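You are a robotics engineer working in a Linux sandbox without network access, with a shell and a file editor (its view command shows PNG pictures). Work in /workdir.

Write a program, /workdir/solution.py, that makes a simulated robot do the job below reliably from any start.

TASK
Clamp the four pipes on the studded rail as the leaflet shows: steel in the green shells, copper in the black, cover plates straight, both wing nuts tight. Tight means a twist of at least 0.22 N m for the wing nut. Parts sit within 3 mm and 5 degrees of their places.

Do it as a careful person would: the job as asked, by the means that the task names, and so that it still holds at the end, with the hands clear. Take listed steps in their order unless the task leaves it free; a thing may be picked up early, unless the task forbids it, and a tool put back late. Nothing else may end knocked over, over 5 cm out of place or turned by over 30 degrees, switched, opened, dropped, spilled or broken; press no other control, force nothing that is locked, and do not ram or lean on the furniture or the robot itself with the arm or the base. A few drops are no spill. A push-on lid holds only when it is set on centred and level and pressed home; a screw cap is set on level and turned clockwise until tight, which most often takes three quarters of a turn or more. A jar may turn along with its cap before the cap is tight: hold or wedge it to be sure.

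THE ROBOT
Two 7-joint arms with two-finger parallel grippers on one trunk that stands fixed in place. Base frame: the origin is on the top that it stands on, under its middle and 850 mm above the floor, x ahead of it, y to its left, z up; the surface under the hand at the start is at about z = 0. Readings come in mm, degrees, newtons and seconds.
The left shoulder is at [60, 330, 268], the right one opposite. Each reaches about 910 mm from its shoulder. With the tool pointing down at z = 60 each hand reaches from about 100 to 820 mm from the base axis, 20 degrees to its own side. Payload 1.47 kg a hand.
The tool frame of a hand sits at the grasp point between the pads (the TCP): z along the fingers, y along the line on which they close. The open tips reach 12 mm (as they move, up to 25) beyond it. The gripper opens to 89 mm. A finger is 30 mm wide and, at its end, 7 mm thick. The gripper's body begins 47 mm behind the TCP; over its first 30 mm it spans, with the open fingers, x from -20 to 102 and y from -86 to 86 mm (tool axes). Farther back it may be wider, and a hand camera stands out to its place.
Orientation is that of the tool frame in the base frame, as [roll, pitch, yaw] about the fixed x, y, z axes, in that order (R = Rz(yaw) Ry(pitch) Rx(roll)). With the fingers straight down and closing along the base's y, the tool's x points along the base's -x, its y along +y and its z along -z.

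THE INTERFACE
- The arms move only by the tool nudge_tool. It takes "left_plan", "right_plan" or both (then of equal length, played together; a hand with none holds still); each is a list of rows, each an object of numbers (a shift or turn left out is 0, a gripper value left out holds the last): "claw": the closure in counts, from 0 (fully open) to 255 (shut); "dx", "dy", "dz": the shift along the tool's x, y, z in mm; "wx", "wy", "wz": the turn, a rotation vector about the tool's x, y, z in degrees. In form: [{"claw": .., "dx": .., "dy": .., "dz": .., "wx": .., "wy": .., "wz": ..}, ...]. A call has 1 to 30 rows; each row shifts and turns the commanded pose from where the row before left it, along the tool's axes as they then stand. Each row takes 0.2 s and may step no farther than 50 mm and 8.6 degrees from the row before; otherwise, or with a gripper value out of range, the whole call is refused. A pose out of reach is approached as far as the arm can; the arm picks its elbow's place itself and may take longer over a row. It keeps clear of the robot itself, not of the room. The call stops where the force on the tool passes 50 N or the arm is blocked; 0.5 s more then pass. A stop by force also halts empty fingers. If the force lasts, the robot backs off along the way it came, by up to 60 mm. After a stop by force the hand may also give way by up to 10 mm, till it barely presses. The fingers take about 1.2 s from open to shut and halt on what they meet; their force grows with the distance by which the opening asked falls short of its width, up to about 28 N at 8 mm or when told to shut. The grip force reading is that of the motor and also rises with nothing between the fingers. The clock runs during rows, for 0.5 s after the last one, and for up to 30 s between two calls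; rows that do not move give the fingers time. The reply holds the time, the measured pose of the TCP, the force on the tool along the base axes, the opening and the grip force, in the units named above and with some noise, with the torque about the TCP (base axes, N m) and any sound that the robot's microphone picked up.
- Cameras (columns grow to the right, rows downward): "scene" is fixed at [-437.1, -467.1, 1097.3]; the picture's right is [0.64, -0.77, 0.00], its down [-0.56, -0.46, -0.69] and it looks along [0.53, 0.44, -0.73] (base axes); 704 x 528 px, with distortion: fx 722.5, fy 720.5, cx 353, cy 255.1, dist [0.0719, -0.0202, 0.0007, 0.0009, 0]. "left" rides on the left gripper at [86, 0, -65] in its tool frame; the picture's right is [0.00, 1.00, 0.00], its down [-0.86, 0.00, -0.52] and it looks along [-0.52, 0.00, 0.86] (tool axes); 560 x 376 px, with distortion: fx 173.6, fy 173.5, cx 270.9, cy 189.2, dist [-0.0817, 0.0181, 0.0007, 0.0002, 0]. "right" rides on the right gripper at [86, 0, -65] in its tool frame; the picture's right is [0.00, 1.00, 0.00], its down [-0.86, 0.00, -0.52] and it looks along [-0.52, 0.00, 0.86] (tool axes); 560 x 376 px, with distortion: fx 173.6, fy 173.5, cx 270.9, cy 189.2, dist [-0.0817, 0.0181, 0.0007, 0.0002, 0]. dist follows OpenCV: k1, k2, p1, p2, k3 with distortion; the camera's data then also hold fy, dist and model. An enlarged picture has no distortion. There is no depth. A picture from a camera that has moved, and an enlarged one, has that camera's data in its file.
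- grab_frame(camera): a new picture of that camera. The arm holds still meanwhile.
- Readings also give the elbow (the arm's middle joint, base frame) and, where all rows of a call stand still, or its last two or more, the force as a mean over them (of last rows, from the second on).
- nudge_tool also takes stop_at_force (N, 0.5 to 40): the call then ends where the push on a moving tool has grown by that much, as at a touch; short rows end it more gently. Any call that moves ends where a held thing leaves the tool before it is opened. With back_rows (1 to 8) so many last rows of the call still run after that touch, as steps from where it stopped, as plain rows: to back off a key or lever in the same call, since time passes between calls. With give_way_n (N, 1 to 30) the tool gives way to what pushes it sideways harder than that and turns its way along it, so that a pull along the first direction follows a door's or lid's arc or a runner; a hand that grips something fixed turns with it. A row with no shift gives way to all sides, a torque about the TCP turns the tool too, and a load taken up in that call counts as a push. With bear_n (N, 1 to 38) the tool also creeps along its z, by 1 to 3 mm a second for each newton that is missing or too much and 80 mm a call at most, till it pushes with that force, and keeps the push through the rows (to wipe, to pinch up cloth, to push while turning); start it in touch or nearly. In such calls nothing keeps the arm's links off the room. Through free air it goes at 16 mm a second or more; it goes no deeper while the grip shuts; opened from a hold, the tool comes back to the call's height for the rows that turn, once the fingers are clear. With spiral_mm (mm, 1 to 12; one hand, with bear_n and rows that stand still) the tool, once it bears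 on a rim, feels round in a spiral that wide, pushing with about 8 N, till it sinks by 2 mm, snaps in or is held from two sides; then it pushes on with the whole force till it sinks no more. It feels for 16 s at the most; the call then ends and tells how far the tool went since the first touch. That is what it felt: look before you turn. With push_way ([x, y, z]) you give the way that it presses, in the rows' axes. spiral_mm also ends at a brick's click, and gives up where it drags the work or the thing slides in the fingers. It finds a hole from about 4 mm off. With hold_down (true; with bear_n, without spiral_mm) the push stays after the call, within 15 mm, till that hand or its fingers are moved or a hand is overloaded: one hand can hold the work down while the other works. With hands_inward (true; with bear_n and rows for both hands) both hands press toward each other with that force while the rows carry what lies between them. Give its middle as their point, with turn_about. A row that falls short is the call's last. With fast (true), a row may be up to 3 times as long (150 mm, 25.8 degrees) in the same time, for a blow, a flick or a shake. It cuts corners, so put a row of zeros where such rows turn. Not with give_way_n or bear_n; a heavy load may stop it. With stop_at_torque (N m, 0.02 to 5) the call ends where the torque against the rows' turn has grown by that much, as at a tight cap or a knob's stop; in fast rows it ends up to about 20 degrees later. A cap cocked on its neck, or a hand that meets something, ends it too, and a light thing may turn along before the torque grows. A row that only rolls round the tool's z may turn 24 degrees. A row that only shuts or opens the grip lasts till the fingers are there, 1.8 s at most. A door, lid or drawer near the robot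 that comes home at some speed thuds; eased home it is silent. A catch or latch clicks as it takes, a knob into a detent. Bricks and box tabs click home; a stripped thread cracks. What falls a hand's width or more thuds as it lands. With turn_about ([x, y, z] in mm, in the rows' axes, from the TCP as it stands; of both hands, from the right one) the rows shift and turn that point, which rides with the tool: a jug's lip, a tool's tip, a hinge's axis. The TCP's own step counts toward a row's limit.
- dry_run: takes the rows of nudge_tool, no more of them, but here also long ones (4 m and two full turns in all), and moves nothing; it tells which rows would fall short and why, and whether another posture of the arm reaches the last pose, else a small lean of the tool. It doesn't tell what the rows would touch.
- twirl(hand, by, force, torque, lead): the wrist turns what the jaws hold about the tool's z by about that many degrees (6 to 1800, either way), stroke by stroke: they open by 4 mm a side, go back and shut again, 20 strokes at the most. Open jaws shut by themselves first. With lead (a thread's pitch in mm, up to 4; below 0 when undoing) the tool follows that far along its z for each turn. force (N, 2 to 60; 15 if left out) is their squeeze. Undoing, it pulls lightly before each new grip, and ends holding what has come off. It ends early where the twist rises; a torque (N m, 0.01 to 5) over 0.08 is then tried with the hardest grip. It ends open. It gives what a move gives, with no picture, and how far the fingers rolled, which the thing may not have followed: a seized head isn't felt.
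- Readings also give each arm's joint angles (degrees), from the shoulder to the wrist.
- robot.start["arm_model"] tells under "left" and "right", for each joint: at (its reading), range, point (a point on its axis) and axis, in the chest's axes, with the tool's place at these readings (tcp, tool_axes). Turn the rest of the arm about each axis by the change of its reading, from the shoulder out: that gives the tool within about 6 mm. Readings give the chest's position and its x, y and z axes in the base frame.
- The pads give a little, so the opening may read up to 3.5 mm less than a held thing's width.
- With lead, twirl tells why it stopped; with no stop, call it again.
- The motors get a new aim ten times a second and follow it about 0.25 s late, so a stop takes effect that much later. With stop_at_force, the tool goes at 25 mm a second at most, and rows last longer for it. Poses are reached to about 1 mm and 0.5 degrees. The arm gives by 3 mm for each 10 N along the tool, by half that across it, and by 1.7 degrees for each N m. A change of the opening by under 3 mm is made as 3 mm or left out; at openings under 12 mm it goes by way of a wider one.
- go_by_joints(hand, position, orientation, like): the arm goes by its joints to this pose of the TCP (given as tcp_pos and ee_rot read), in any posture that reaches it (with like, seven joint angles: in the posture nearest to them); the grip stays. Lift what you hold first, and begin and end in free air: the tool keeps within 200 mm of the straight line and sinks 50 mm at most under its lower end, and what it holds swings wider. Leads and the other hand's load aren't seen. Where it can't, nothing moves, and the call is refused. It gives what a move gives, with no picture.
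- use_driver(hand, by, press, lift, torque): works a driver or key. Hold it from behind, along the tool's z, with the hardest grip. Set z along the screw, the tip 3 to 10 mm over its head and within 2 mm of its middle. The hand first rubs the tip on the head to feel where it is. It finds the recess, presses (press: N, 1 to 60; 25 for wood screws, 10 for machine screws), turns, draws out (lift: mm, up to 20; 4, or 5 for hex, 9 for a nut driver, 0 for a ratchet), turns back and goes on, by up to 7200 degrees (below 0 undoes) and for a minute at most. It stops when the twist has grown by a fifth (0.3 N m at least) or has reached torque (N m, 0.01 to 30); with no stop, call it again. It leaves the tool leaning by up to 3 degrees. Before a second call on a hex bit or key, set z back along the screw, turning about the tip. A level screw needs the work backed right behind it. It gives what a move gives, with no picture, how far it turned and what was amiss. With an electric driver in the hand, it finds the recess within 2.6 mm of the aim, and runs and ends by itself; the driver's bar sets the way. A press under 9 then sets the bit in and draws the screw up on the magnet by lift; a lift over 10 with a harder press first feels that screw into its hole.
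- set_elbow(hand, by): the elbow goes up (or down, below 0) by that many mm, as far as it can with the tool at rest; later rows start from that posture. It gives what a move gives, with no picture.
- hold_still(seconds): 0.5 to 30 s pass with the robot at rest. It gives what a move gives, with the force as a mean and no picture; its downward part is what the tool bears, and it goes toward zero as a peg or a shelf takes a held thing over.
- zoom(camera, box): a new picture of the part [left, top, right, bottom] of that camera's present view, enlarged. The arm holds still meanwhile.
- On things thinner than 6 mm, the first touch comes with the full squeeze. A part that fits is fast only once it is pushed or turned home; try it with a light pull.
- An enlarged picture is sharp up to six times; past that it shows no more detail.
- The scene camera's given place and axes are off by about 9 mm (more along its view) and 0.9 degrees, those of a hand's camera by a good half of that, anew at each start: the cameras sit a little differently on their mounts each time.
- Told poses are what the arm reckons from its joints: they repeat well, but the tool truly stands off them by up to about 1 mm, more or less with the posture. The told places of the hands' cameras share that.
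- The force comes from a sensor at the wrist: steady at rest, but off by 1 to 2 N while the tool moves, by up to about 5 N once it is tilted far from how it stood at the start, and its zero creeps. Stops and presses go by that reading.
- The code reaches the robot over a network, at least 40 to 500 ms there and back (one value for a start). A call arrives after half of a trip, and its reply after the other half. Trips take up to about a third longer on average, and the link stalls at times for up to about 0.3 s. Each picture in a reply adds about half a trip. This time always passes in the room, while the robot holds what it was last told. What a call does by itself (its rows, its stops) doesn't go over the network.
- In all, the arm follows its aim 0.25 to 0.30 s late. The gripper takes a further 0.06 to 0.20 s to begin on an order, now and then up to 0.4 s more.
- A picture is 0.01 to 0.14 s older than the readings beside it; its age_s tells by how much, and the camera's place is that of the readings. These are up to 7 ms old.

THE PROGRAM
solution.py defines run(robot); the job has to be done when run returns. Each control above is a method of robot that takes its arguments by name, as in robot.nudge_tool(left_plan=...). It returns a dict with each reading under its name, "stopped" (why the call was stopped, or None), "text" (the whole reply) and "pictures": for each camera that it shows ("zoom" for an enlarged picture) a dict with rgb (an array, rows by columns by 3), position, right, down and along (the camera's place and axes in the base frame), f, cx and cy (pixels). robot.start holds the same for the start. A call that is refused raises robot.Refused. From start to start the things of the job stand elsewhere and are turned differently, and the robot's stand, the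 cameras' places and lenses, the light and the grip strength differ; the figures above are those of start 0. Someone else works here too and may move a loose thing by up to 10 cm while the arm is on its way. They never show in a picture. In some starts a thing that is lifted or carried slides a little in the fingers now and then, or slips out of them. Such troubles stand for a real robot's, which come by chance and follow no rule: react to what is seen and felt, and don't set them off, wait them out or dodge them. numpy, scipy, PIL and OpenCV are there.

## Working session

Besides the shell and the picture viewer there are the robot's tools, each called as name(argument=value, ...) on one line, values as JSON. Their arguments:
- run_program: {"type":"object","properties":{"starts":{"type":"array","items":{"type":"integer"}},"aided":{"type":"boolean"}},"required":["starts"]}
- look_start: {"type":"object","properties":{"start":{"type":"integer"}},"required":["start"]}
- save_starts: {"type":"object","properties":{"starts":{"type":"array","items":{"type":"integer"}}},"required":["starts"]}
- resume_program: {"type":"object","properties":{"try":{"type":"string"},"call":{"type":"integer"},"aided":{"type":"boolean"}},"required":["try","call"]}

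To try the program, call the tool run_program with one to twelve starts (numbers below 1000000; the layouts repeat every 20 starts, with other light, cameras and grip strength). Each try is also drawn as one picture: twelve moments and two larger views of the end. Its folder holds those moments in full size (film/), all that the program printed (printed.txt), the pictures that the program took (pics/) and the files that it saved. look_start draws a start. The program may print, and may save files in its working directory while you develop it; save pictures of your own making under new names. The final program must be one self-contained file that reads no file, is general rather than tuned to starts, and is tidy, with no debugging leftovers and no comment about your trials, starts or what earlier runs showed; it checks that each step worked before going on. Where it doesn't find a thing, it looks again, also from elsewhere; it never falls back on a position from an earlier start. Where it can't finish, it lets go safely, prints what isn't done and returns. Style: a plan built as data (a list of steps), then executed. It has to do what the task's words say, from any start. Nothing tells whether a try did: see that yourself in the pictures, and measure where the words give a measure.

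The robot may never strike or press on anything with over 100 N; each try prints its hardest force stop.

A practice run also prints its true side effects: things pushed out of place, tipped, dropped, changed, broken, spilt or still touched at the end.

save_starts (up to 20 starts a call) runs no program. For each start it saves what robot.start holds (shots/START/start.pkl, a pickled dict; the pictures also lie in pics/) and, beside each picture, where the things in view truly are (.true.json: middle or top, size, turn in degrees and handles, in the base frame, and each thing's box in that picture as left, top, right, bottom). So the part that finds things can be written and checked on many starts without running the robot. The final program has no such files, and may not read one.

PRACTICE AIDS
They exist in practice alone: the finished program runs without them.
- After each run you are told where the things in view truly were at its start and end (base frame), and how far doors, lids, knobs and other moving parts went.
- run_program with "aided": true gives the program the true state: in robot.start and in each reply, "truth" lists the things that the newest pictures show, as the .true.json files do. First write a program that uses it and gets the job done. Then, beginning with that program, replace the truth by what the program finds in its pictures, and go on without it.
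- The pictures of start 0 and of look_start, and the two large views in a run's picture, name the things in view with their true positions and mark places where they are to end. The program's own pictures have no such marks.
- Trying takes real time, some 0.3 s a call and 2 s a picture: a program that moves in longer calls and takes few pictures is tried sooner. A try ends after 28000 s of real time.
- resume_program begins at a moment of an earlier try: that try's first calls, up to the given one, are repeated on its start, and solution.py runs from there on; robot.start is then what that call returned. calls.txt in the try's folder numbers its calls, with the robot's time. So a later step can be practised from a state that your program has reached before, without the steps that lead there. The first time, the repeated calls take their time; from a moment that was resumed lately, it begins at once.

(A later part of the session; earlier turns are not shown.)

```bash
cd /workdir; cat src/d_hand.py src/e1_view.py
```

```text
# ---------------------------------------------------------------- arms

GAPS, CLAWS = [0, 4, 7.9, 18.8, 30, 37, 54.1, 71.9, 88.8], [255, 245, 230, 200, 170, 150, 100, 50, 0]
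WIDE_OPEN = GAPS[-1]
JOINT_WEIGHTS = np.array([1.0, 1.0, 0.8, 0.8, 0.6, 0.6, 0.35])
USUAL_POSTURE = np.array([0.0, -20.0, 0.0, 120.0, 0.0, 80.0, 0.0])
SCATTER = np.random.default_rng(0).normal(0, 1, (32, 7))
PARKED = np.array([56.0, -36.0, -50.0, 98.0, -27.0, 105.0, 0.0])
SELF_MARGIN = 26.0      # nearer to itself than this, the robot swerves or stalls
FIXED_BY_HABIT = np.array([0.2, 0.4, 0.4, 0.2, 0.5, 0.3, 0.0])


def between(a, b, count):
    """Poses on the straight way from a to b, without a itself."""
    six = untwist(inverse(a) @ b)
    return [a @ twist(six * (i + 1) / count) for i in range(count)]


def row(way=(0, 0, 0), spin=(0, 0, 0)):
    return dict(zip(('dx', 'dy', 'dz', 'wx', 'wy', 'wz'), map(float, (*way, *spin))))


class Cell:
    """The robot and what it knows of the bench."""

    def __init__(self, robot):
        self.robot, self.reading = robot, robot.start
        self.random = np.random.default_rng(0)
        self.board, self.rail, self.parts = None, None, []
        self.last_seen = {}     # for a kind, where one of its parts went missing
        self.eyes = {}          # for a spot on the bench, from where it was last looked at
        self.hands = [Hand(self, side) for side in ('right', 'left')]

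    def call(self, control, **arguments):
        try:
            reply = getattr(self.robot, control)(**arguments)
        except self.robot.Refused as refusal:
            raise Refusal(f'{control} was refused: {refusal}') from refusal
        if 'left_tcp_pos' in reply:
            self.reading = reply
        return reply

    def count(self, kind):
        return sum(part.kind is kind for part in self.parts)

    def lose(self, part):
        self.parts.remove(part)
        self.last_seen[part.kind] = np.r_[part.pose[:2, 3], BOARD_TOP]

    def screens(self, without=None):
        """What may hide a part: the tall things on the bench, and the parts that are not carried."""
        if self.board is None:
            return ROBOT_FEET + UNSEEN
        absent = [without] + [hand.load for hand in self.hands]
        return (ROBOT_FEET + moved(self.board, TALL_FIXTURE) + moved(self.rail, RAIL_SOLIDS)
                + [solid for part in self.parts if part not in absent for solid in part.solids()])

    def solids(self, without=None):
        """All that stands on the bench."""
        return [TABLE] + ([] if self.board is None else moved(self.board, FLAT_FIXTURE)) + self.screens(without)

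    def robot_solids(self):
        """The mast and the arms up to their wrists, roughly."""
        balls = [np.c_[hand.chain.balls(hand.joints[None])[0][0], hand.chain.ball_radius][:-5] for hand in self.hands]
        return [(shift(*ball[:3]), np.full(3, 0.85 * ball[3])) for ball in np.vstack([*balls, MAST_BALLS])]

    def ground(self, points):
        """The height of what lies under each point."""
        local = apply(inverse(self.board), points)[..., :2]
        return np.max([(pose[2, 3] + half[2]) * (np.abs(local - pose[:2, 3]) < half[:2] - 2).all(-1) for pose, half in SUPPORTS], 0)


class Hand:
    """An arm with its gripper."""

    def __init__(self, cell, side):
        self.cell, self.side = cell, side
        start = cell.robot.start
        self.chain = Chain(start['arm_model'][side], shift(*start['chest position']), side == 'left')
        self.aim, self.camera = self.pose, CAMERA
        self.load, self.load_pose = None, None      # the part in the fingers, and its pose in the tool's frame
        self.load_origin, self.load_seen = None, None       # where it was taken, and how the camera last showed it held

    def read(self, name):
        return np.array(self.cell.reading[f'{self.side}_{name}'], float)

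    @property
    def pose(self):
        pose = shift(*self.read('tcp_pos'))
        pose[:3, :3] = Rotation.from_euler('xyz', self.read('ee_rot'), degrees=True).as_matrix()
        return pose

    @property
    def joints(self):
        return self.read('joint angles')

    @property
    def gap(self):
        return float(self.read('finger_gap'))

    @property
    def other(self):
        return next(hand for hand in self.cell.hands if hand is not self)

    def body(self):
        """The gripper and its load as balls in the tool's frame."""
        balls = gripper_balls(self.gap)
        if self.load:
            carried = self.load.kind.balls
            balls = np.vstack([balls, np.c_[apply(self.load_pose, carried[:, :3]), carried[:, 3]]])
        return balls

    def balls(self, joints, body):
        """The arm and a body on its tool, for each posture, as centres and radii."""
        arm, tools = self.chain.balls(joints)
        return np.concatenate([arm, apply(tools, body[:, :3])], 1), np.r_[self.chain.ball_radius, body[:, 3]]

    def room(self, joints, body, other_joints=PARKED, without=None):
        """For each posture, how much room the arm has from the bench, and from the mast, the other arm and itself."""
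        centres, radii = self.balls(joints, body)
        its_centres, its_radii = self.other.balls(other_joints[None], self.other.body())
        link = np.r_[self.chain.ball_link, np.full(len(body), 7)]
        moving, far, near = link > 1, link > 4, link < 3
        robot = np.min([distance_between_balls(centres, radii, its_centres[0], its_radii),
                        distance_between_balls(centres[:, moving], radii[moving], MAST_BALLS[:, :3], MAST_BALLS[:, 3]),
                        distance_between_balls(centres[:, far], radii[far], centres[:, near], radii[near])], 0)
        bench = (distance_to_boxes(centres[:, moving], self.cell.solids(without)) - radii[moving]).min(1)
        return bench, robot - SELF_MARGIN

    def postures(self, poses, body, margin=0.0, like=PARKED, without=None):
        """Costs and postures at the first pose from which the tool can go on through the others, best first."""
        seeds = np.vstack([like, self.joints, self.joints + 30 * SCATTER[:10], USUAL_POSTURE + 45 * SCATTER])
        first, able = self.chain.solve(poses[0], seeds)
        first = joints = first[able & (self.chain.slack(first) > 8)]
        worst = np.full(len(first), 50.0)
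        for pose in poses:
            if not len(first):
                return []
            following, able = self.chain.solve(pose, joints)
            bench, robot = self.room(following, body, without=without)
            ease = np.minimum(robot - margin / 2, 2 * self.chain.slack(following) - 16)
            able &= (np.abs(following - joints).max(1) < 60) & (ease > 0) & (bench > margin)
            first, joints, worst = first[able], following[able], np.minimum(worst, ease)[able]
        cost = (np.linalg.norm((first - self.joints) * JOINT_WEIGHTS, axis=1) / 2 + 3000 / (worst + 8)
                + np.linalg.norm((first - USUAL_POSTURE) * FIXED_BY_HABIT, axis=1))
        found = []
        for i in np.argsort(cost):
            if all(np.abs(first[i] - joints).max() > 12 for _, joints in found):
                found.append((cost[i], first[i]))
        return found

    def route(self, goal, margin):
        """Postures that lead to the goal along free, straight ways in the joints; None if none is found."""
        body, nodes, known = self.body(), [self.joints, goal], {}
        ends = np.minimum(np.min(self.room(np.array(nodes), body, self.other.joints), 0) - 1, margin)
        end_points = self.chain.balls(np.array(nodes))[1][:, :3, 3]

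        def free(joints):
            away = np.linalg.norm(self.chain.balls(joints)[1][:, None, :3, 3] - end_points, axis=2)
            return np.min(self.room(joints, body, self.other.joints), 0) > np.minimum((ends + 0.15 * away).min(1), margin)

        def way_is_free(i, j):
            if (i, j) not in known:
                count = int(np.abs((nodes[i] - nodes[j]) * JOINT_WEIGHTS).max() / 1.5) + 3
                known[i, j] = known[j, i] = free(np.linspace(nodes[i], nodes[j], count)).all()
            return known[i, j]

        for spread in (None, 0, 50, 80, 120, 200):
            if spread is not None:
                extra = self.way_points(nodes[0], goal, spread)
                nodes += list(extra[free(extra)]) if len(extra) else []
            lengths = np.linalg.norm((np.array(nodes)[:, None] - np.array(nodes)) * JOINT_WEIGHTS, axis=2) + 15
            queue, reached = [(0.0, 0.0, [0])], set()
            while queue:
                _, length, path = heapq.heappop(queue)
                if path[-1] in reached or (len(path) > 1 and not way_is_free(*path[-2:])):
                    continue
                if path[-1] == 1:
                    return [nodes[i] for i in path]
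                reached.add(path[-1])
                for i in set(range(len(nodes))) - reached:
                    total = length + lengths[path[-1], i]
                    heapq.heappush(queue, (total + lengths[i, 1] * (i != 1), total, path + [i]))
        return None

    def way_points(self, start, goal, spread):
        """Postures between two others, with the tool raised, and scattered by so many mm."""
        found, random = [], self.cell.random
        for share, rise in itertools.product((0, 0, 0.33, 0.67, 1, 1), (20, 70, 160, 280)):
            seed = start + share * (goal - start) + random.normal(0, spread / 8, 7)
            joints, able = self.chain.solve(shift(*random.normal(0, spread, 2), rise) @ self.chain.tool(seed), [seed], 10)
            found += list(joints[able & (self.chain.slack(joints) > 8)])
        return np.unique(found, axis=0)

    def travel(self, poses, like=PARKED):
        """Goes through free air to the first pose, in a posture that suits the others too."""
        self.other.park()
        self.go_to([joints for _, joints in self.postures(poses, gripper_balls(self.gap), like=like)[:4]])

    def park(self):
        if np.abs(self.joints - PARKED).max() > 10:
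            self.go_to([PARKED])

    def go_to(self, postures):
        """Takes up the first of these postures to which there is a free way."""
        for margin, joints in itertools.product((18.0, 6.0), postures):
            if way := self.route(joints, margin):
                with contextlib.suppress(Refusal):
                    for start, end in zip(way, way[1:]):
                        self.swing(start, end)
                    return
        raise Trouble(f'the {self.side} arm finds no free way')

    def swing(self, start, end):
        """Goes straight in the joints, in stages that keep the tool near its own straight line."""
        points = self.chain.balls(np.linspace(start, end, 9))[1][:, :3, 3]
        bulge = np.linalg.norm(points - np.linspace(points[0], points[-1], 9), axis=1).max()
        if bulge > 120 or points[:, 2].min() < points[[0, -1], 2].min() - 30:
            self.swing(start, (start + end) / 2)
            self.swing((start + end) / 2, end)
            return
        goal = self.chain.tool(end)
        self.arrive(self.move('go_by_joints', hand=self.side, position=goal[:3, 3].tolist(), like=end.tolist(),
                              orientation=Rotation.from_matrix(goal[:3, :3]).as_euler('xyz', degrees=True).tolist()), goal)

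    def move(self, control, **arguments):
        """Makes a move, tells why it stopped, if it did, and minds that the load is still held."""
        gap = self.gap
        stopped = self.cell.call(control, **arguments)['stopped']
        self.aim = self.pose
        if part := self.load:
            part.pose = self.pose @ self.load_pose
            if 'left the tool' in str(stopped) or self.gap < max(gap - 6, gap / 2):
                self.load = None
                self.cell.lose(part)
                raise Trouble(f'the {part.kind.name} slipped out of the fingers')
        return stopped

    def arrive(self, stopped, goal):
        distance, degrees = apart(goal, self.pose)
        if stopped or distance > 4 or degrees > 3:
            raise Trouble(f'the {self.side} arm did not get there: {stopped or "it fell short"}')
        self.aim = goal

    def nudge(self, rows, **options):
        return self.move('nudge_tool', **{f'{self.side}_plan': rows}, **options)

    def rows(self, goal, step):
        distance, degrees = apart(self.aim, goal)
        poses = [self.aim] + between(self.aim, goal, int(np.clip(max(distance / step, degrees / 7), 0, 29)) + 1)
        return [row(*np.split(untwist(inverse(a) @ b), 2)) for a, b in zip(poses, poses[1:])]

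    def glide(self, goal, step=25.0):
        """Goes straight to a pose."""
        self.arrive(self.nudge(self.rows(goal, step)), goal)

    def approach(self, goal):
        """Goes straight to a pose that is near to things, ready to stop at a touch."""
        self.arrive(self.nudge(self.rows(goal, 5), stop_at_force=7), goal)

    def retreat(self, goal):
        """Goes straight toward a pose in free air, as far as the arm can."""
        self.nudge(self.rows(goal, 20))

    def feel(self, goal, force=4.0, step=4.0):
        """Goes slowly toward a pose, and tells whether a touch ended the way."""
        touched = bool(self.nudge(self.rows(goal, step), stop_at_force=force))
        if not touched:
            self.aim = goal
        return touched

    def press(self, force, rows, **options):
        """Bears straight down through these rows."""
        return self.nudge(rows, bear_n=force, push_way=(-UP @ self.aim[:3, :3]).tolist(), **options)

    def claw(self, closure):
        aim = self.aim
        if not self.nudge([{'claw': closure}]):
            self.aim = aim

    def open(self, gap):
        self.load = None
        if abs(gap - self.gap) > 2:
            self.claw(round(float(np.interp(gap, GAPS, CLAWS))))

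    def shut(self):
        self.claw(255)

# ---------------------------------------------------------------- pictures

CAMERA = shift(86, 0, -65) @ turn(y=-31.24) @ turn(z=90)      # the hand camera in the tool's frame, as built
BINS = 8                # the directions into which edges are sorted


def blur(image, sigma):
    return cv2.GaussianBlur(image, (0, 0), sigma)


def sample(image, pixels):
    flat = pixels.reshape(1, -1, 2) if pixels.ndim == 2 else pixels
    values = cv2.remap(image, flat.astype(np.float32), None, cv2.INTER_LINEAR, borderMode=cv2.BORDER_REPLICATE)
    return values[0] if pixels.ndim == 2 else values


class View:
    """An enlarged picture from a hand's camera."""

    def __init__(self, picture, hand):
        self.hand, self.tool, self.gap = hand, hand.pose, hand.gap
        self.rgb, self.focal, self.centre = picture['rgb'], picture['f'], np.array([picture['cx'], picture['cy']])
        self.size = np.array(self.rgb.shape[1::-1])
        self.smooth = blur(self.rgb.astype(np.float32), 1.0)
        self.tone = np.log(self.smooth + 30)
        self.cache = {}
        self.robot = self.fingers() + hand.cell.robot_solids()

    @property
    def camera(self):
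        return self.tool @ self.hand.camera

    def pixels(self, points):
        """Where points of the camera's frame show."""
        return points[..., :2] / np.maximum(points[..., 2:], 1.0) * self.focal + self.centre

    def where(self, points):
        """Where points of the base frame show."""
        return self.pixels(apply(inverse(self.camera), points))

    def shows(self, pixels, border=2):
        return ((pixels > border) & (pixels < self.size - 1 - border)).all(-1)

    def point(self, pixel, height):
        """The point at this height that shows at a pixel."""
        ray = self.camera[:3, :3] @ np.r_[(pixel - self.centre) / self.focal, 1]
        return self.camera[:3, 3] + ray * (height - self.camera[2, 3]) / ray[2]

    def scale(self, point):
        """Pixels for each mm at a point of the base frame."""
        return self.focal / max(apply(inverse(self.camera), point)[2], 1.0)

    def likeness(self, colour):
        """How much each pixel looks like a colour, from 0 to 1."""
        if colour not in self.cache:
            self.cache[colour] = colour_likeness(self.smooth, colour)
        return self.cache[colour]

    def edges(self):
        """For each direction, how clearly a sharp edge runs across it at each pixel, from 0 to 1."""
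        if 'edges' not in self.cache:
            across, down = (cv2.Sobel(self.tone, cv2.CV_32F, *order) / 8 for order in ((1, 0), (0, 1)))
            xx, xy, yy = (blur((a * b).sum(2), 0.7) for a, b in ((across, across), (across, down), (down, down)))
            grain = np.sqrt(np.percentile(xx + yy, 30))
            maps = []
            for heading in np.arange(BINS) * np.pi / BINS:
                c, s = np.cos(heading), np.sin(heading)
                power = np.maximum(xx * c * c + 2 * xy * c * s + yy * s * s, 0).astype(np.float32)
                ridge = np.maximum(np.sqrt(power) - 0.8 * blur(np.sqrt(power), 3.5) - grain, 0)
                maps.append(np.minimum(ridge / 0.025, 1) * (power / (xx + yy + 1e-9)) ** 2)
            self.cache['edges'] = np.array(maps, np.float32)
        return self.cache['edges']

    def fingers(self):
        """The fingers as solids."""
        y, z = self.gap / 2, finger_reach(self.gap)
        pieces = [((-16.5, y, -40), (16.5, y + 7, z)), ((-7, y, -40), (7, y + 14, z - 8)), ((-20, y - 2, -60), (22, y + 30, z - 36))]
        return [box(np.multiply(low, (1, side, 1)), np.multiply(high, (1, side, 1)), self.tool) for low, high in pieces for side in (1, -1)]


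def colour_likeness(rgb, colour):
    red, green, blue = np.moveaxis(rgb, -1, 0) + 8
    light = rgb.mean(-1) + 8
    warmth = (red - blue) / (red + blue)
    if colour == 'green':
        likeness = ((green - np.maximum(red, blue)) / green - 0.06) / 0.12
    elif colour == 'black':
        likeness = np.minimum((0.75 - light / np.percentile(light, 70)) / 0.2, (0.24 - np.abs(warmth)) / 0.08)
        likeness = np.minimum(likeness, 1 - colour_likeness(rgb, 'green'))
    elif colour == 'brass':
        likeness = np.minimum((warmth - 0.1) / 0.1, (green / red - 0.6) / 0.1)
    elif colour == 'copper':
        likeness = np.minimum((warmth - 0.1) / 0.1, (0.75 - green / red) / 0.1)
    elif colour == 'wood':
        likeness = (warmth - 0.15) / 0.15
    else:
        likeness = np.minimum((0.22 - np.abs(warmth)) / 0.1, 1 - colour_likeness(rgb, 'green'))
    return np.clip(likeness, 0, 1).astype(np.float32)


def hidden_by(solids, eye, points):
    """Which points one of the solids hides from the eye."""
    hidden = np.zeros(len(points), bool)
    for pose, half in solids:
        back = inverse(pose)
        start = apply(back, eye)
        ways = apply(back, points) - start + 1e-9
        first, second = (-half - start) / ways, (half - start) / ways
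        enter, leave = np.minimum(first, second).max(1), np.maximum(first, second).min(1)
        hidden |= (enter < leave) & (leave > 0) & (enter < 1 - 1.5 / np.linalg.norm(ways, axis=1))
    return hidden


def in_the_way(views, solids, point, radius):
    """The solids that may hide something within a radius of a point."""
    return [(pose, half) for pose, half in solids
            if any(hidden_by([(pose, half + radius)], view.camera[:3, 3], point[None])[0] for view in views)]


def snap(hand, points, margin):
    """A view that holds these points of the base frame, with a margin round them."""
    lens = hand.cell.robot.start['pictures'][hand.side]
    size = np.array(lens['rgb'].shape[1::-1], float)
    local = apply(inverse(hand.pose @ hand.camera), np.reshape(points, (-1, 3)))
    local = (local[:, None] + margin * np.array([(1, 0, 0), (-1, 0, 0), (0, 1, 0), (0, -1, 0)])).reshape(-1, 3)
    local[:, :2] = np.clip(local[:, :2] / np.maximum(local[:, 2:], 1), -1.7, 1.7)
    local[:, 2] = 1
    matrix = np.array([[lens['f'], 0, lens['cx']], [0, lens['fy'], lens['cy']], [0, 0, 1]])
    raw = cv2.projectPoints(local, np.zeros(3), np.zeros(3), matrix, np.array(lens['dist'], float))[0][:, 0]
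    half = size / 2 * np.clip((np.ptp(raw, axis=0) / size).max(), 1 / 6, 0.9)
    middle = np.clip((raw.min(0) + raw.max(0)) / 2, half, size - half)
    frame = np.round(np.r_[middle - half, middle + half]).astype(int).tolist()
    return View(hand.cell.call('zoom', camera=hand.side, box=frame)['pictures']['zoom'], hand)


def sight_poses(hand, point, distance, slants, unlike, solids):
    """Tool poses from which the camera sees a point freely, with their costs, the nearest first."""
    options = []
    for yaw, bearing, slant in itertools.product(range(0, 360, 30), (0, 45, -45, 90, -90), slants):
        way = apply(turn(z=yaw + bearing) @ turn(y=-slant), UP)
        tool = turn(z=yaw) @ DOWN
        tool[:3, 3] = point + distance * way - apply(tool, hand.camera[:3, 3])
        if unlike is None or angle(way, unlike - point) > 28:
            options.append((sum(apart(hand.pose, tool)) + 3 * (slant - slants[0]) ** 2 / 10 + abs(bearing), tool, way))
    costs, tools, ways = map(np.array, zip(*options))
    reaches = np.arange(45, distance, 15.0)
    hidden = np.maximum(30 * (1 - reaches / distance) - distance_to_boxes(point + reaches[:, None] * ways[:, None], solids), 0).max(1)
    costs += 30 * hidden
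    free = finger_room(solids, tools, [hand.gap]) > 25
    return [(costs[i], tools[i]) for i in np.argsort(costs) if free[i]]


def go_to_see(cell, point, distance, slants, unlike=None, without=None):
    """Takes a camera to a clear sight of a point, from another side than `unlike`; returns its hand, or None."""
    for hand in cell.hands[::-1] if point[1] > 300 else cell.hands:
        for _, tool in sight_poses(hand, point, distance, slants, unlike, cell.solids(without))[:25]:
            if postures := hand.postures([tool], hand.body(), margin=24):
                with contextlib.suppress(Trouble):
                    hand.travel([tool], postures[0][1])
                    return hand
    return None
```

```bash
cd /workdir; cat src/e2_fit.py src/e3_find.py src/e4_setup.py
```

```text
# ---------------------------------------------------------------- fitting shapes to pictures

class Outline:
    """The edges of a shape that show in a view, when it has a pose (local) in the camera's frame."""

    def __init__(self, view, shape, local, solids=(), every=1):
        rays = unit(inverse(local)[:3, 3] - shape.points)
        first, second = (rays * shape.first).sum(1), (rays * shape.second).sum(1)
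        chosen = np.flatnonzero((first * second < 0) | (shape.sharp & (first > 0) & (second > 0)))[::every]
        points, rays, ways = shape.points[chosen], rays[chosen], shape.ways[chosen]
        bulge, outward = unit(shape.first[chosen] + shape.second[chosen]), np.cross(ways, rays)
        weights = np.linalg.norm(outward, axis=1) * shape.spacing * every
        outward = unit(outward) * np.where((outward * bulge).sum(1) < 0, -1, 1)[:, None]
        march = rays[:, None] * np.geomspace(0.7, 2 * shape.half.max(), 14)[:, None]
        rim = (first * second < 0)[chosen] & ~shape.holds((points + 0.8 * outward)[:, None] - march).any(1)
        seen = apply(local, points)
        pixels = view.pixels(seen)
        along, out = (view.pixels(apply(local, points + 0.2 * way)) - pixels for way in (ways, outward))
        normals = unit(along[:, ::-1] * (1, -1))
        normals *= np.where((normals * out).sum(1) < 0, -1, 1)[:, None]
        keep = ~shape.holds((points + 0.5 * bulge)[:, None] + march).any(1)
        self.length = weights[keep].sum()
        if solids:
            keep &= view.shows(pixels) & ~hidden_by(solids, view.camera[:3, 3], apply(view.camera, seen))
        self.view, self.points, self.pixels, self.normals = view, points[keep], pixels[keep], normals[keep]
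        self.rim, self.weights, self.scales = rim[keep], weights[keep], view.focal / np.maximum(seen[keep, 2], 1)
        self.bins = np.round(np.arctan2(*self.normals.T[::-1]) * BINS / np.pi).astype(int) % BINS

    def contrast(self, colour, pixels, steps):
        """The likeness to a colour a step inside and a step outside the edge."""
        likeness = self.view.likeness(colour)
        return sample(likeness, pixels - steps), sample(likeness, pixels + steps)

    def matches(self, colour, reach):
        """For each point, the pixel within reach that is likeliest its edge, and how much that counts."""
        span = np.maximum(reach * self.scales, 2.0)
        steps = span[:, None] * np.linspace(-1, 1, int(np.clip(4 * span.max(), 9, 61)) | 1)
        line = self.pixels[:, None] + steps[..., None] * self.normals[:, None]
        across, along = self.normals[:, None], self.normals[:, None, ::-1] * (1, -1)
        slope = sum(sample(self.view.tone, line + 0.7 * across + k * along) - sample(self.view.tone, line - 0.7 * across + k * along)
                    for k in (-1.5, 0, 1.5))
        strength = np.linalg.norm(slope, axis=2) / 4.2
        merit = np.sqrt(np.minimum(strength, 0.15)) * np.exp(-0.7 * (steps / span[:, None]) ** 2)
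        if colour:
            inner, outer = self.contrast(colour, line, across * np.maximum(0.8 * self.scales, 2)[:, None, None])
            merit *= np.where(self.rim[:, None], 0.4 + 0.3 * inner + np.maximum(inner - outer, 0), 1)
        peaks = (strength[:, 1:-1] > strength[:, :-2]) & (strength[:, 1:-1] >= strength[:, 2:])
        rows, best = np.arange(len(steps)), np.argmax(merit[:, 1:-1] * peaks, 1) + 1
        before, peak, after = (strength[rows, best + k] for k in (-1, 0, 1))
        fine = np.clip(0.5 * (before - after) / np.minimum(before - 2 * peak + after, -1e-9), -0.5, 0.5)
        offsets = steps[rows, best] + fine * (steps[:, 1] - steps[:, 0])
        weights = self.weights * peaks.any(1) * np.clip((peak - 0.008) / 0.04, 0, 1)
        return self.pixels + offsets[:, None] * self.normals, weights

    def evidence(self, colour):
        """How many mm of edge speak for the shape being there, less those that speak against it."""
        if not len(self.points):
            return 0.0
        steps = np.maximum(0.6 * self.scales, 1.0)[:, None, None] * np.linspace(-1, 1, 5)[:, None]
        line = np.clip(np.round(self.pixels[:, None] + steps * self.normals[:, None]), 0, self.view.size - 1).astype(int)
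        merit = self.view.edges()[self.bins[:, None], line[..., 1], line[..., 0]].max(1) - 0.35
        if colour:
            inner, outer = self.contrast(colour, self.pixels, self.normals * np.maximum(1.2 * self.scales, 2)[:, None])
            merit += self.rim * (inner - 0.4 * outer - 0.6)
        return float(merit @ self.weights)


def adjust(sights, spread, reaches):
    """The parameters with which the shapes fit their views best.

    A sight is (view, shape, colour, solids, place); place turns the parameters into the shape's
    pose in the camera's frame. The spread tells how far from zero each parameter is likely to be.
    """
    spread = np.array(spread, float)
    values = np.zeros(len(spread))
    for reach in reaches:
        slopes, misfits, weights = [], [], []
        for view, shape, colour, solids, place in sights:
            outline = Outline(view, shape, place(values), solids, every=1 + (reach > 2))
            if not len(outline.points):
                continue
            targets, weight = outline.matches(colour, reach)
            trials = np.array([place(values + step) for step in np.vstack([0 * values, 0.01 * np.diag(spread)])])
            across = ((view.pixels(apply(trials, outline.points)) - targets) * outline.normals).sum(2) / outline.scales
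            slopes.append((across[1:] - across[0]).T / 0.01)
            misfits.append(across[0])
            weights.append(weight)
        if not slopes:
            break
        slopes, misfits, weights = np.vstack(slopes), np.concatenate(misfits), np.concatenate(weights)
        step, tolerance = np.zeros(len(spread)), max(reach / 3.5, 0.25)
        for _ in range(6):
            trust = weights / (1 + ((misfits + slopes @ step) / tolerance) ** 2) / tolerance ** 2 / 10
            step = -np.linalg.solve((slopes.T * trust) @ slopes + np.eye(len(spread)), (slopes.T * trust) @ misfits + values / spread)
        values = values + step * spread
    return values


def nudged(pose, six, axes=np.eye(4)):
    """A pose shifted along, and turned about its own middle round, the given axes."""
    frame = axes.copy()
    frame[:3, 3] = pose[:3, 3]
    return frame @ twist(six) @ inverse(frame) @ pose


def refine(views, shape, colour, pose, spread, reaches, solids=(), axes=np.eye(4)):
    """The pose near the given one that fits the views best."""
    sights = [(view, shape, colour, [*solids, *view.fingers()], lambda six, back=inverse(view.camera): back @ nudged(pose, six, axes))
              for view in views]
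    return nudged(pose, adjust(sights, spread, reaches), axes)


def judge(views, shape, colour, pose, solids=()):
    """The evidence for a pose, for each mm of edge that ought to show, and in all."""
    outlines = [Outline(view, shape, inverse(view.camera) @ pose, [*solids, *view.fingers()]) for view in views]
    evidence = sum(outline.evidence(colour) for outline in outlines)
    return evidence / (sum(max(outline.weights.sum(), 0.5 * outline.length) for outline in outlines) + 1), evidence


class Scanner:
    """A coarse map of a view, for sliding outlines over it."""

    def __init__(self, view, colour, scale, cell):
        self.view, self.shrink, self.cell = view, min(1.0, 1 / (scale * cell)), max(cell, 1 / scale)
        wide = np.ones((int(1.2 * cell * scale) * 2 + 1,) * 2, np.uint8)
        maps = [blur(cv2.dilate(edges, wide), 0.7 * cell * scale) - 0.4 for edges in view.edges()]
        maps += [view.likeness(colour) - 0.7, 0.1 - 0.4 * view.likeness(colour)] if colour else [0 * maps[0]] * 2
        self.maps = np.array([cv2.resize(layer, None, fx=self.shrink, fy=self.shrink, interpolation=cv2.INTER_AREA) for layer in maps])
        self.windows = {}

    def slide(self, outline, radius):
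        """The best merit of an outline within a radius (mm) of where it is, and the shift in pixels that has it."""
        reach = int(radius / self.cell) + 1
        if reach not in self.windows:
            padded = np.pad(self.maps, [(0, 0)] + [(2 * reach + 1,) * 2] * 2, constant_values=-0.03)
            self.windows[reach] = np.lib.stride_tricks.sliding_window_view(padded, (2 * reach + 1,) * 2, (1, 2))
        windows, rim = self.windows[reach], outline.rim
        steps = outline.normals[rim] * 1.8 * self.cell * outline.scales[rim, None]
        pixels = np.vstack([outline.pixels, outline.pixels[rim] - steps, outline.pixels[rim] + steps])
        layers = np.r_[outline.bins, np.repeat([BINS, BINS + 1], rim.sum())]
        weights = np.r_[outline.weights, outline.weights[rim], outline.weights[rim]].astype(np.float32)
        cells = np.clip(np.round((pixels + 0.5) * self.shrink - 0.5).astype(int) + reach + 1, 0, np.array(windows.shape[2:0:-1]) - 1)
        merits = np.tensordot(weights, windows[layers, cells[:, 1], cells[:, 0]], 1)
        row, column = np.unravel_index(np.argmax(merits), merits.shape)
        return float(merits[row, column]), np.array([column - reach, row - reach]) / self.shrink

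    def place(self, shape, pose, radius, every=3):
        """The best merit of a shape when it is slid level from a pose, and the pose that has it."""
        view = self.view
        merit, pixels = self.slide(Outline(view, shape, inverse(view.camera) @ pose, every=every), radius)
        return merit, shift(*view.point(view.where(pose[:3, 3]) + pixels, pose[2, 3]) - pose[:3, 3]) @ pose

# ---------------------------------------------------------------- finding parts

@dataclass
class Fit:
    quality: float
    evidence: float
    pose: np.ndarray


def laid(kind, pose, height):
    """A pose raised or lowered until the part's lowest point is at a height."""
    return shift(z=height - apply(pose, kind.shape.corners)[:, 2].min()) @ pose


def seated(cell, kind, pose, eye):
    """A pose slid along the line of sight until the part touches what is under it."""
    way = (pose[:3, 3] - eye) / (eye[2] - pose[2, 3])
    steps = np.arange(-30, 40, 0.2)[:, None, None] * way
    points = apply(pose, kind.shape.points[::3]) + steps
    touching = (points[..., 2] <= cell.ground(points) + 0.1).any(1)
    return shift(*steps[np.argmax(touching), 0]) @ pose


def lying_poses(cell, kind, point, margin):
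    """The poses in which a part may lie at a point: flat on something, or leaning over the board's edge."""
    bases = [(np.eye(4), float(cell.ground(point)))]
    local = apply(inverse(cell.board @ BOARD[0]), point)[:2]
    for axis, beyond in enumerate(np.abs(local) - BOARD[1][:2]):
        if -margin < beyond < kind.shape.half[0]:
            edge = np.cross(UP, cell.board[:3, axis] * np.sign(local[axis]))
            bases += [(twist([0, 0, 0, *edge * tilt]), 0.0) for tilt in (14, 28)]
    for rest, (tilt, height) in itertools.product(kind.rests, bases):
        for yaw in np.arange(0, 180 if abs(rest[2, 2]) > 0.99 else 360, kind.yaw_step):
            yield laid(kind, shift(*point) @ tilt @ turn(z=yaw) @ rest, height)


def fit_part(views, kind, pose, solids, spread, reaches, axes=np.eye(4)):
    """The fit near a pose; the spread is along and round the given axes."""
    pose = refine(views, kind.shape, kind.colour, pose, spread, reaches, solids, axes)
    return Fit(*judge(views, kind.shape, kind.colour, pose, solids), pose)


def fit_pipe(view, kind, pose, solids, along, aside):
    """The fit of a pipe that may lie so far along and aside from a pose, by the coloured caps on its ends."""
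    tint, eye = view.tone @ np.float32(kind.cap_tint), view.camera[:3, 3]
    ring = np.array([(x, *point) for x in (-109, 109) for point in arc(0, 0, kind.shape.half[1], count=73)])
    points, normals = apply(pose, ring), unit(ring * (0, 1, 1)) @ pose[:3, :3].T
    facing = (unit(eye - points) * normals).sum(1) > 0.25
    seen = facing & view.shows(view.where(points), 6) & ~hidden_by([*solids, *view.fingers()], eye, points)
    if seen.sum() < 10:
        return Fit(0.0, 0.0, pose)
    for fineness in (1, 0.25):
        steps = [np.linspace(-reach, reach, count) * fineness for reach, count in ((along, 25), (aside, 13), (aside / 2, 7))]
        moves = np.array(list(itertools.product(*steps)))
        trials = np.array([pose @ twist([x, y, 0, 0, 0, yaw]) for x, y, yaw in moves])
        inner, cap, outer = (sample(tint, view.where(apply(trials, ring[seen] * (1 + x / 109, 1, 1)))) for x in (-2.5, 0, 2.5))
        merits = (cap - 0.6 * inner - 0.4 * outer).sum(1)
        pose = trials[np.argmax(merits * (1 - moves ** 2 @ (0, 0.003, 0.015)))]
    return Fit(merits.max() / max(seen.sum(), 0.5 * facing.sum()), merits.max(), pose)


def polish(cell, views, kind, pose, solids):
    """The best fit of a lying part near a pose; it lies flat unless a tilt fits clearly better."""
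    eye, depth = views[0].camera[:3, 3], 0.01 if len(views) < 2 else 2
    if kind.cap_tint:
        return fit_pipe(views[-1], kind, seated(cell, kind, pose, eye), solids, 10, 8)
    free = fit_part(views, kind, seated(cell, kind, pose, eye), solids, [4, 4, depth, 7, 7, 7], [4, 3, 2, 1.5])
    free = fit_part(views, kind, seated(cell, kind, free.pose, eye), solids, [3, 3, depth, 5, 5, 5], [2, 1.2, 0.8])
    ups = [(rest @ twin)[2, :3] for rest in kind.rests for twin in kind.twins]
    up = min(ups, key=lambda up: angle(up, free.pose[2, :3]))
    if angle(up, free.pose[2, :3]) > 7:
        return free
    level = seated(cell, kind, free.pose @ aligning(up, free.pose[2, :3]), eye)
    flat = fit_part(views, kind, level, solids, [3, 3, 0.01, 0.01, 0.01, 4], [2.5, 1.5, 1, 0.8])
    return flat if flat.quality > free.quality - 0.07 else free


def identify(cell, views, kind, point, radius, guess=None, without=None):
    """The best fit of a part within a radius of a point, in any way that it may lie."""
    solids = in_the_way(views, cell.screens(without), point, radius + kind.shape.half[0])
    expected = [] if guess is None else [polish(cell, views, kind, guess, solids)]
    if expected and kind.cap_tint:
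        return expected[0]
    scanners = [Scanner(view, kind.colour, view.scale(point), kind.grain) for view in views]
    trials = [scanners[0].place(kind.shape, pose, radius) for pose in lying_poses(cell, kind, point, radius)]
    trials.sort(key=lambda trial: -trial[0])
    for scanner in scanners[1:]:
        eye = views[0].camera[:3, 3]
        trials = [(merit + scanner.place(kind.shape, seated(cell, kind, pose, eye), 4)[0], pose) for merit, pose in trials[:40]]
        trials.sort(key=lambda trial: -trial[0])
    fits = expected + [polish(cell, views, kind, pose, solids) for _, pose in trials[:kind.trials]]
    return max(fits, key=lambda fit: fit.evidence)


def signs_of(view, kind, size):
    """For each pixel, how much it looks like a piece of a part of this kind and size."""
    span = size * view.scale(view.point(view.size / 2, 20))
    edges = np.sort([blur(layer, 0.35 * span) for layer in view.edges()], 0)
    if kind is NUT:
        return blur(cv2.dilate(view.likeness(kind.colour), np.ones((9, 9))), 0.2 * span) * edges[:4].mean(0) / 0.25
    return view.likeness(kind.colour) * np.minimum(edges[-1 if kind.cap_tint else -3] / 0.04, 1)


def likely_points(cell, view, kind):
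    """Points at which a view may show a part that is not yet known, the likeliest first."""
    step, size = 3, min(kind.shape.half[0], 40)
    xs, ys = np.meshgrid(np.arange(-300, 320, step), np.arange(-620, 560, step), indexing='ij')
    grid = apply(cell.board, np.c_[xs.ravel(), ys.ravel(), np.full(xs.size, 20)])
    pixels = view.where(grid).reshape(*xs.shape, 2)
    signs = sample(signs_of(view, kind, size), pixels) * view.shows(pixels)
    while True:
        lit = np.flatnonzero(signs > 0.02)
        hiding = [(pose, half + 5) for pose, half in cell.screens() + view.robot]
        signs.flat[lit[hidden_by(hiding, view.camera[:3, 3], grid[lit])]] = 0
        heap = blur(signs, 0.45 * size / step)
        if heap.max() < 0.12:
            return
        point = grid[np.argmax(heap)]
        signs[np.linalg.norm(grid - point, axis=1).reshape(xs.shape) < size] = 0
        yield point


def examine(cell, hand, kind, point, radius, guess=None):
    """Looks closely round a point, and adds the part that shows there, if there is a new one."""
    fit = identify(cell, [snap(hand, point, kind.shape.half[0] + radius)], kind, point, radius, guess)
    if fit.quality > kind.least and distance_to_boxes(fit.pose[None, :3, 3], cell.screens())[0] > 6:
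        cell.parts.append(Part(kind, fit.pose))
        return True
    return False


def discover(cell, view, kind):
    """Adds the parts that a view shows, at their places on the board or elsewhere."""
    for home in apply(cell.board, np.reshape(kind.homes, (-1, 3))):
        if view.shows(view.where(home), 30) and distance_to_boxes(home[None], cell.screens())[0] > 3:
            examine(cell, view.hand, kind, home, 8, shift(*home - cell.board[:3, 3]) @ cell.board)
    failures = 0
    for point in likely_points(cell, view, kind):
        if failures > 2 or cell.count(kind) >= kind.count:
            break
        failures += not examine(cell, view.hand, kind, point, 0.5 * kind.shape.half[0] + 6)


def survey(cell, kinds, near=None):
    """Looks over the bench, from one side and then from another, until all parts of these kinds are known."""
    spots, views = list(apply(cell.board, SPOTS)), []
    if near is not None:
        spots = [near, near] + sorted(spots, key=lambda spot: np.linalg.norm(spot - near))
    for spot in spots * 2:
        missing, key = [kind for kind in kinds if cell.count(kind) < kind.count], tuple(np.round(spot / 20))
        if not missing:
            break
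        if hand := go_to_see(cell, spot, 310, (14, 4, 26), unlike=cell.eyes.get(key)):
            views.append(snap(hand, spot, 190))
            cell.eyes[key] = views[-1].camera[:3, 3]
            for kind in missing:
                discover(cell, views[-1], kind)
    return views

# ---------------------------------------------------------------- finding the board and the rail

def calibrate(cell):
    """Finds how each hand's camera sits on its mount, from how the fingers show in it."""
    for hand in cell.hands:
        views = []
        for gap in (WIDE_OPEN, 30):
            hand.open(gap)
            corners = itertools.product((16, -16), (hand.gap / 2 + 10, -hand.gap / 2 - 10), (finger_reach(hand.gap), -12))
            views.append(snap(hand, apply(hand.pose, list(corners)), 14))
        sights = [(view, finger_shape(view.gap), 'black', [], lambda six: inverse(hand.camera @ twist(six))) for view in views]
        for spread, reaches in (([6, 6, 8, 0.01, 0.01, 0.01], [12, 9, 6, 4, 2.5, 1.5, 1]), ([3, 3, 3, 0.6, 0.6, 0.6], [1.5, 1, 0.7, 0.7])):
            hand.camera = hand.camera @ twist(adjust(sights, spread, reaches))
        hand.open(WIDE_OPEN)


def match_board(view):
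    """The board's pose at which its outline best parts grey from wood, and how many mm of it do."""
    step, low, high = 4, np.array([-300, -1000]), np.array([900, 1100])
    xs, ys = np.meshgrid(*map(np.arange, low, high, (step, step)), indexing='ij')
    pixels = view.where(np.dstack([xs, ys, np.full(xs.shape, BOARD_TOP / 2)]))
    wood = (sample(view.likeness('wood'), pixels) - 0.5) * view.shows(pixels)
    across, along = np.meshgrid(*[np.arange(-150, 151) * step] * 2, indexing='ij')
    matches = []
    for yaw in np.arange(-24, 25, 1.5):
        local = apply(inverse(turn(z=yaw) @ BOARD[0]), np.dstack([across, along, 0 * along]))
        beyond = (np.abs(local[..., :2]) - BOARD[1][:2]).max(-1)
        merits = cv2.filter2D(wood, -1, np.sign(beyond) * (np.abs(beyond) < 16), borderType=cv2.BORDER_CONSTANT)
        best = np.argmax(merits)
        matches.append((merits.flat[best] * step * step / 16, shift(xs.flat[best], ys.flat[best]) @ turn(z=yaw)))
    return max(matches, key=lambda match: match[0])


def refine_board(cell, views, spread, reaches):
    cell.board = refine(views, BOARD_SHAPE, 'steel', cell.board, [spread, spread, 0.01, 0.01, 0.01, spread / 4], reaches, cell.screens())


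def find_board(cell):
    hand = cell.hands[0]
    for y in (0, -150, 150):
        hand.travel([shift(310, y, 400) @ turn(z=180) @ DOWN])
        view = snap(hand, (250, y, 0), 700)
        length, board = match_board(view)
        if length > 600:
            cell.board = cell.rail = board
            refine_board(cell, [view], 5, [10, 6, 4, 3])
            cell.rail = cell.board
            return
    raise Trouble('the board was not found')


def fit_rail(cell, views, rail, spread, reaches):
    """The fit of the rail and the shells on it, near a pose."""
    placed = [part for part in cell.parts if part.placed]
    pieces = [(RAIL, None, shift(z=SEAT), None)] + [(part.kind.shape, part.kind.colour, inverse(cell.rail) @ part.pose, part)
                                                    for part in placed if part.kind in (GREEN, BLACK)]
    others = {piece[3]: [solid for part in cell.parts if part is not piece[3] and part.pose[2, 3] > SEAT for solid in part.solids()]
              for piece in pieces}
    sights = [(view, shape, colour, moved(rail @ inverse(cell.rail), others[part]) + view.fingers(),
               lambda six, seen=inverse(view.camera) @ rail, place=place: seen @ twist(six) @ place)
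              for view in views for shape, colour, place, part in pieces]
    six = adjust(sights, spread, reaches)
    outlines = [(Outline(view, shape, place(six), solids), colour) for view, shape, colour, solids, place in sights]
    evidence = sum(outline.evidence(colour) for outline, colour in outlines)
    return Fit(evidence / (sum(outline.weights.sum() for outline, _ in outlines) + 50), evidence, rail @ twist(six))


def find_rail(cell):
    """Measures the rail from two opposite sides, so that the camera's errors cancel."""
    hand = cell.hands[0]
    for radius, yaws, height in ((25, 6, 255), (120, 40, 330)):
        views = []
        for yaw, x in ((180, 30), (0, -10)):
            hand.travel([cell.rail @ shift(x, 0, height) @ turn(z=yaw) @ DOWN])
            views.append(snap(hand, apply(cell.rail, [(x, y, SEAT) for x in (-50, 50) for y in (-100, 100)]), radius))
        top = cell.rail @ shift(z=SEAT)
        scanner = Scanner(views[0], None, views[0].scale(top[:3, 3]), 1.2)
        _, top = max((scanner.place(RAIL, top @ turn(z=yaw), radius) for yaw in np.arange(-yaws, yaws + 1, 1.5)), key=lambda trial: trial[0])
        fit = max((fit_rail(cell, views, guess, [3, 3, 2, 0.01, 0.01, 1.5], [4, 3, 2, 1.5, 1, 1, 0.7])
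                   for guess in (top @ shift(z=-SEAT), cell.rail)), key=lambda fit: fit.evidence)
        if fit.quality > 0.1:
            move_rail(cell, shift(z=-fit.pose[2, 3]) @ fit.pose)
            return
    raise Trouble('the rail was not found')


def move_rail(cell, rail):
    for part in cell.parts:
        if part.pose[2, 3] > SEAT:
            part.pose = rail @ inverse(cell.rail) @ part.pose
    cell.rail = rail


def get_ready(cell):
    """Finds the board, the rail and the parts."""
    calibrate(cell)
    find_board(cell)
    find_rail(cell)
    views = survey(cell, [PLATE, GREEN, BLACK, NUT]) + survey(cell, [COPPER, STEEL], apply(cell.board, STEEL.homes[1]))
    refine_board(cell, views, 3, [4, 3, 2, 1.5, 1])
    if apart(cell.board, cell.rail)[0] < 8:
        cell.board = shift(*cell.rail[:3, 3] - cell.board[:3, 3]) @ cell.board
```

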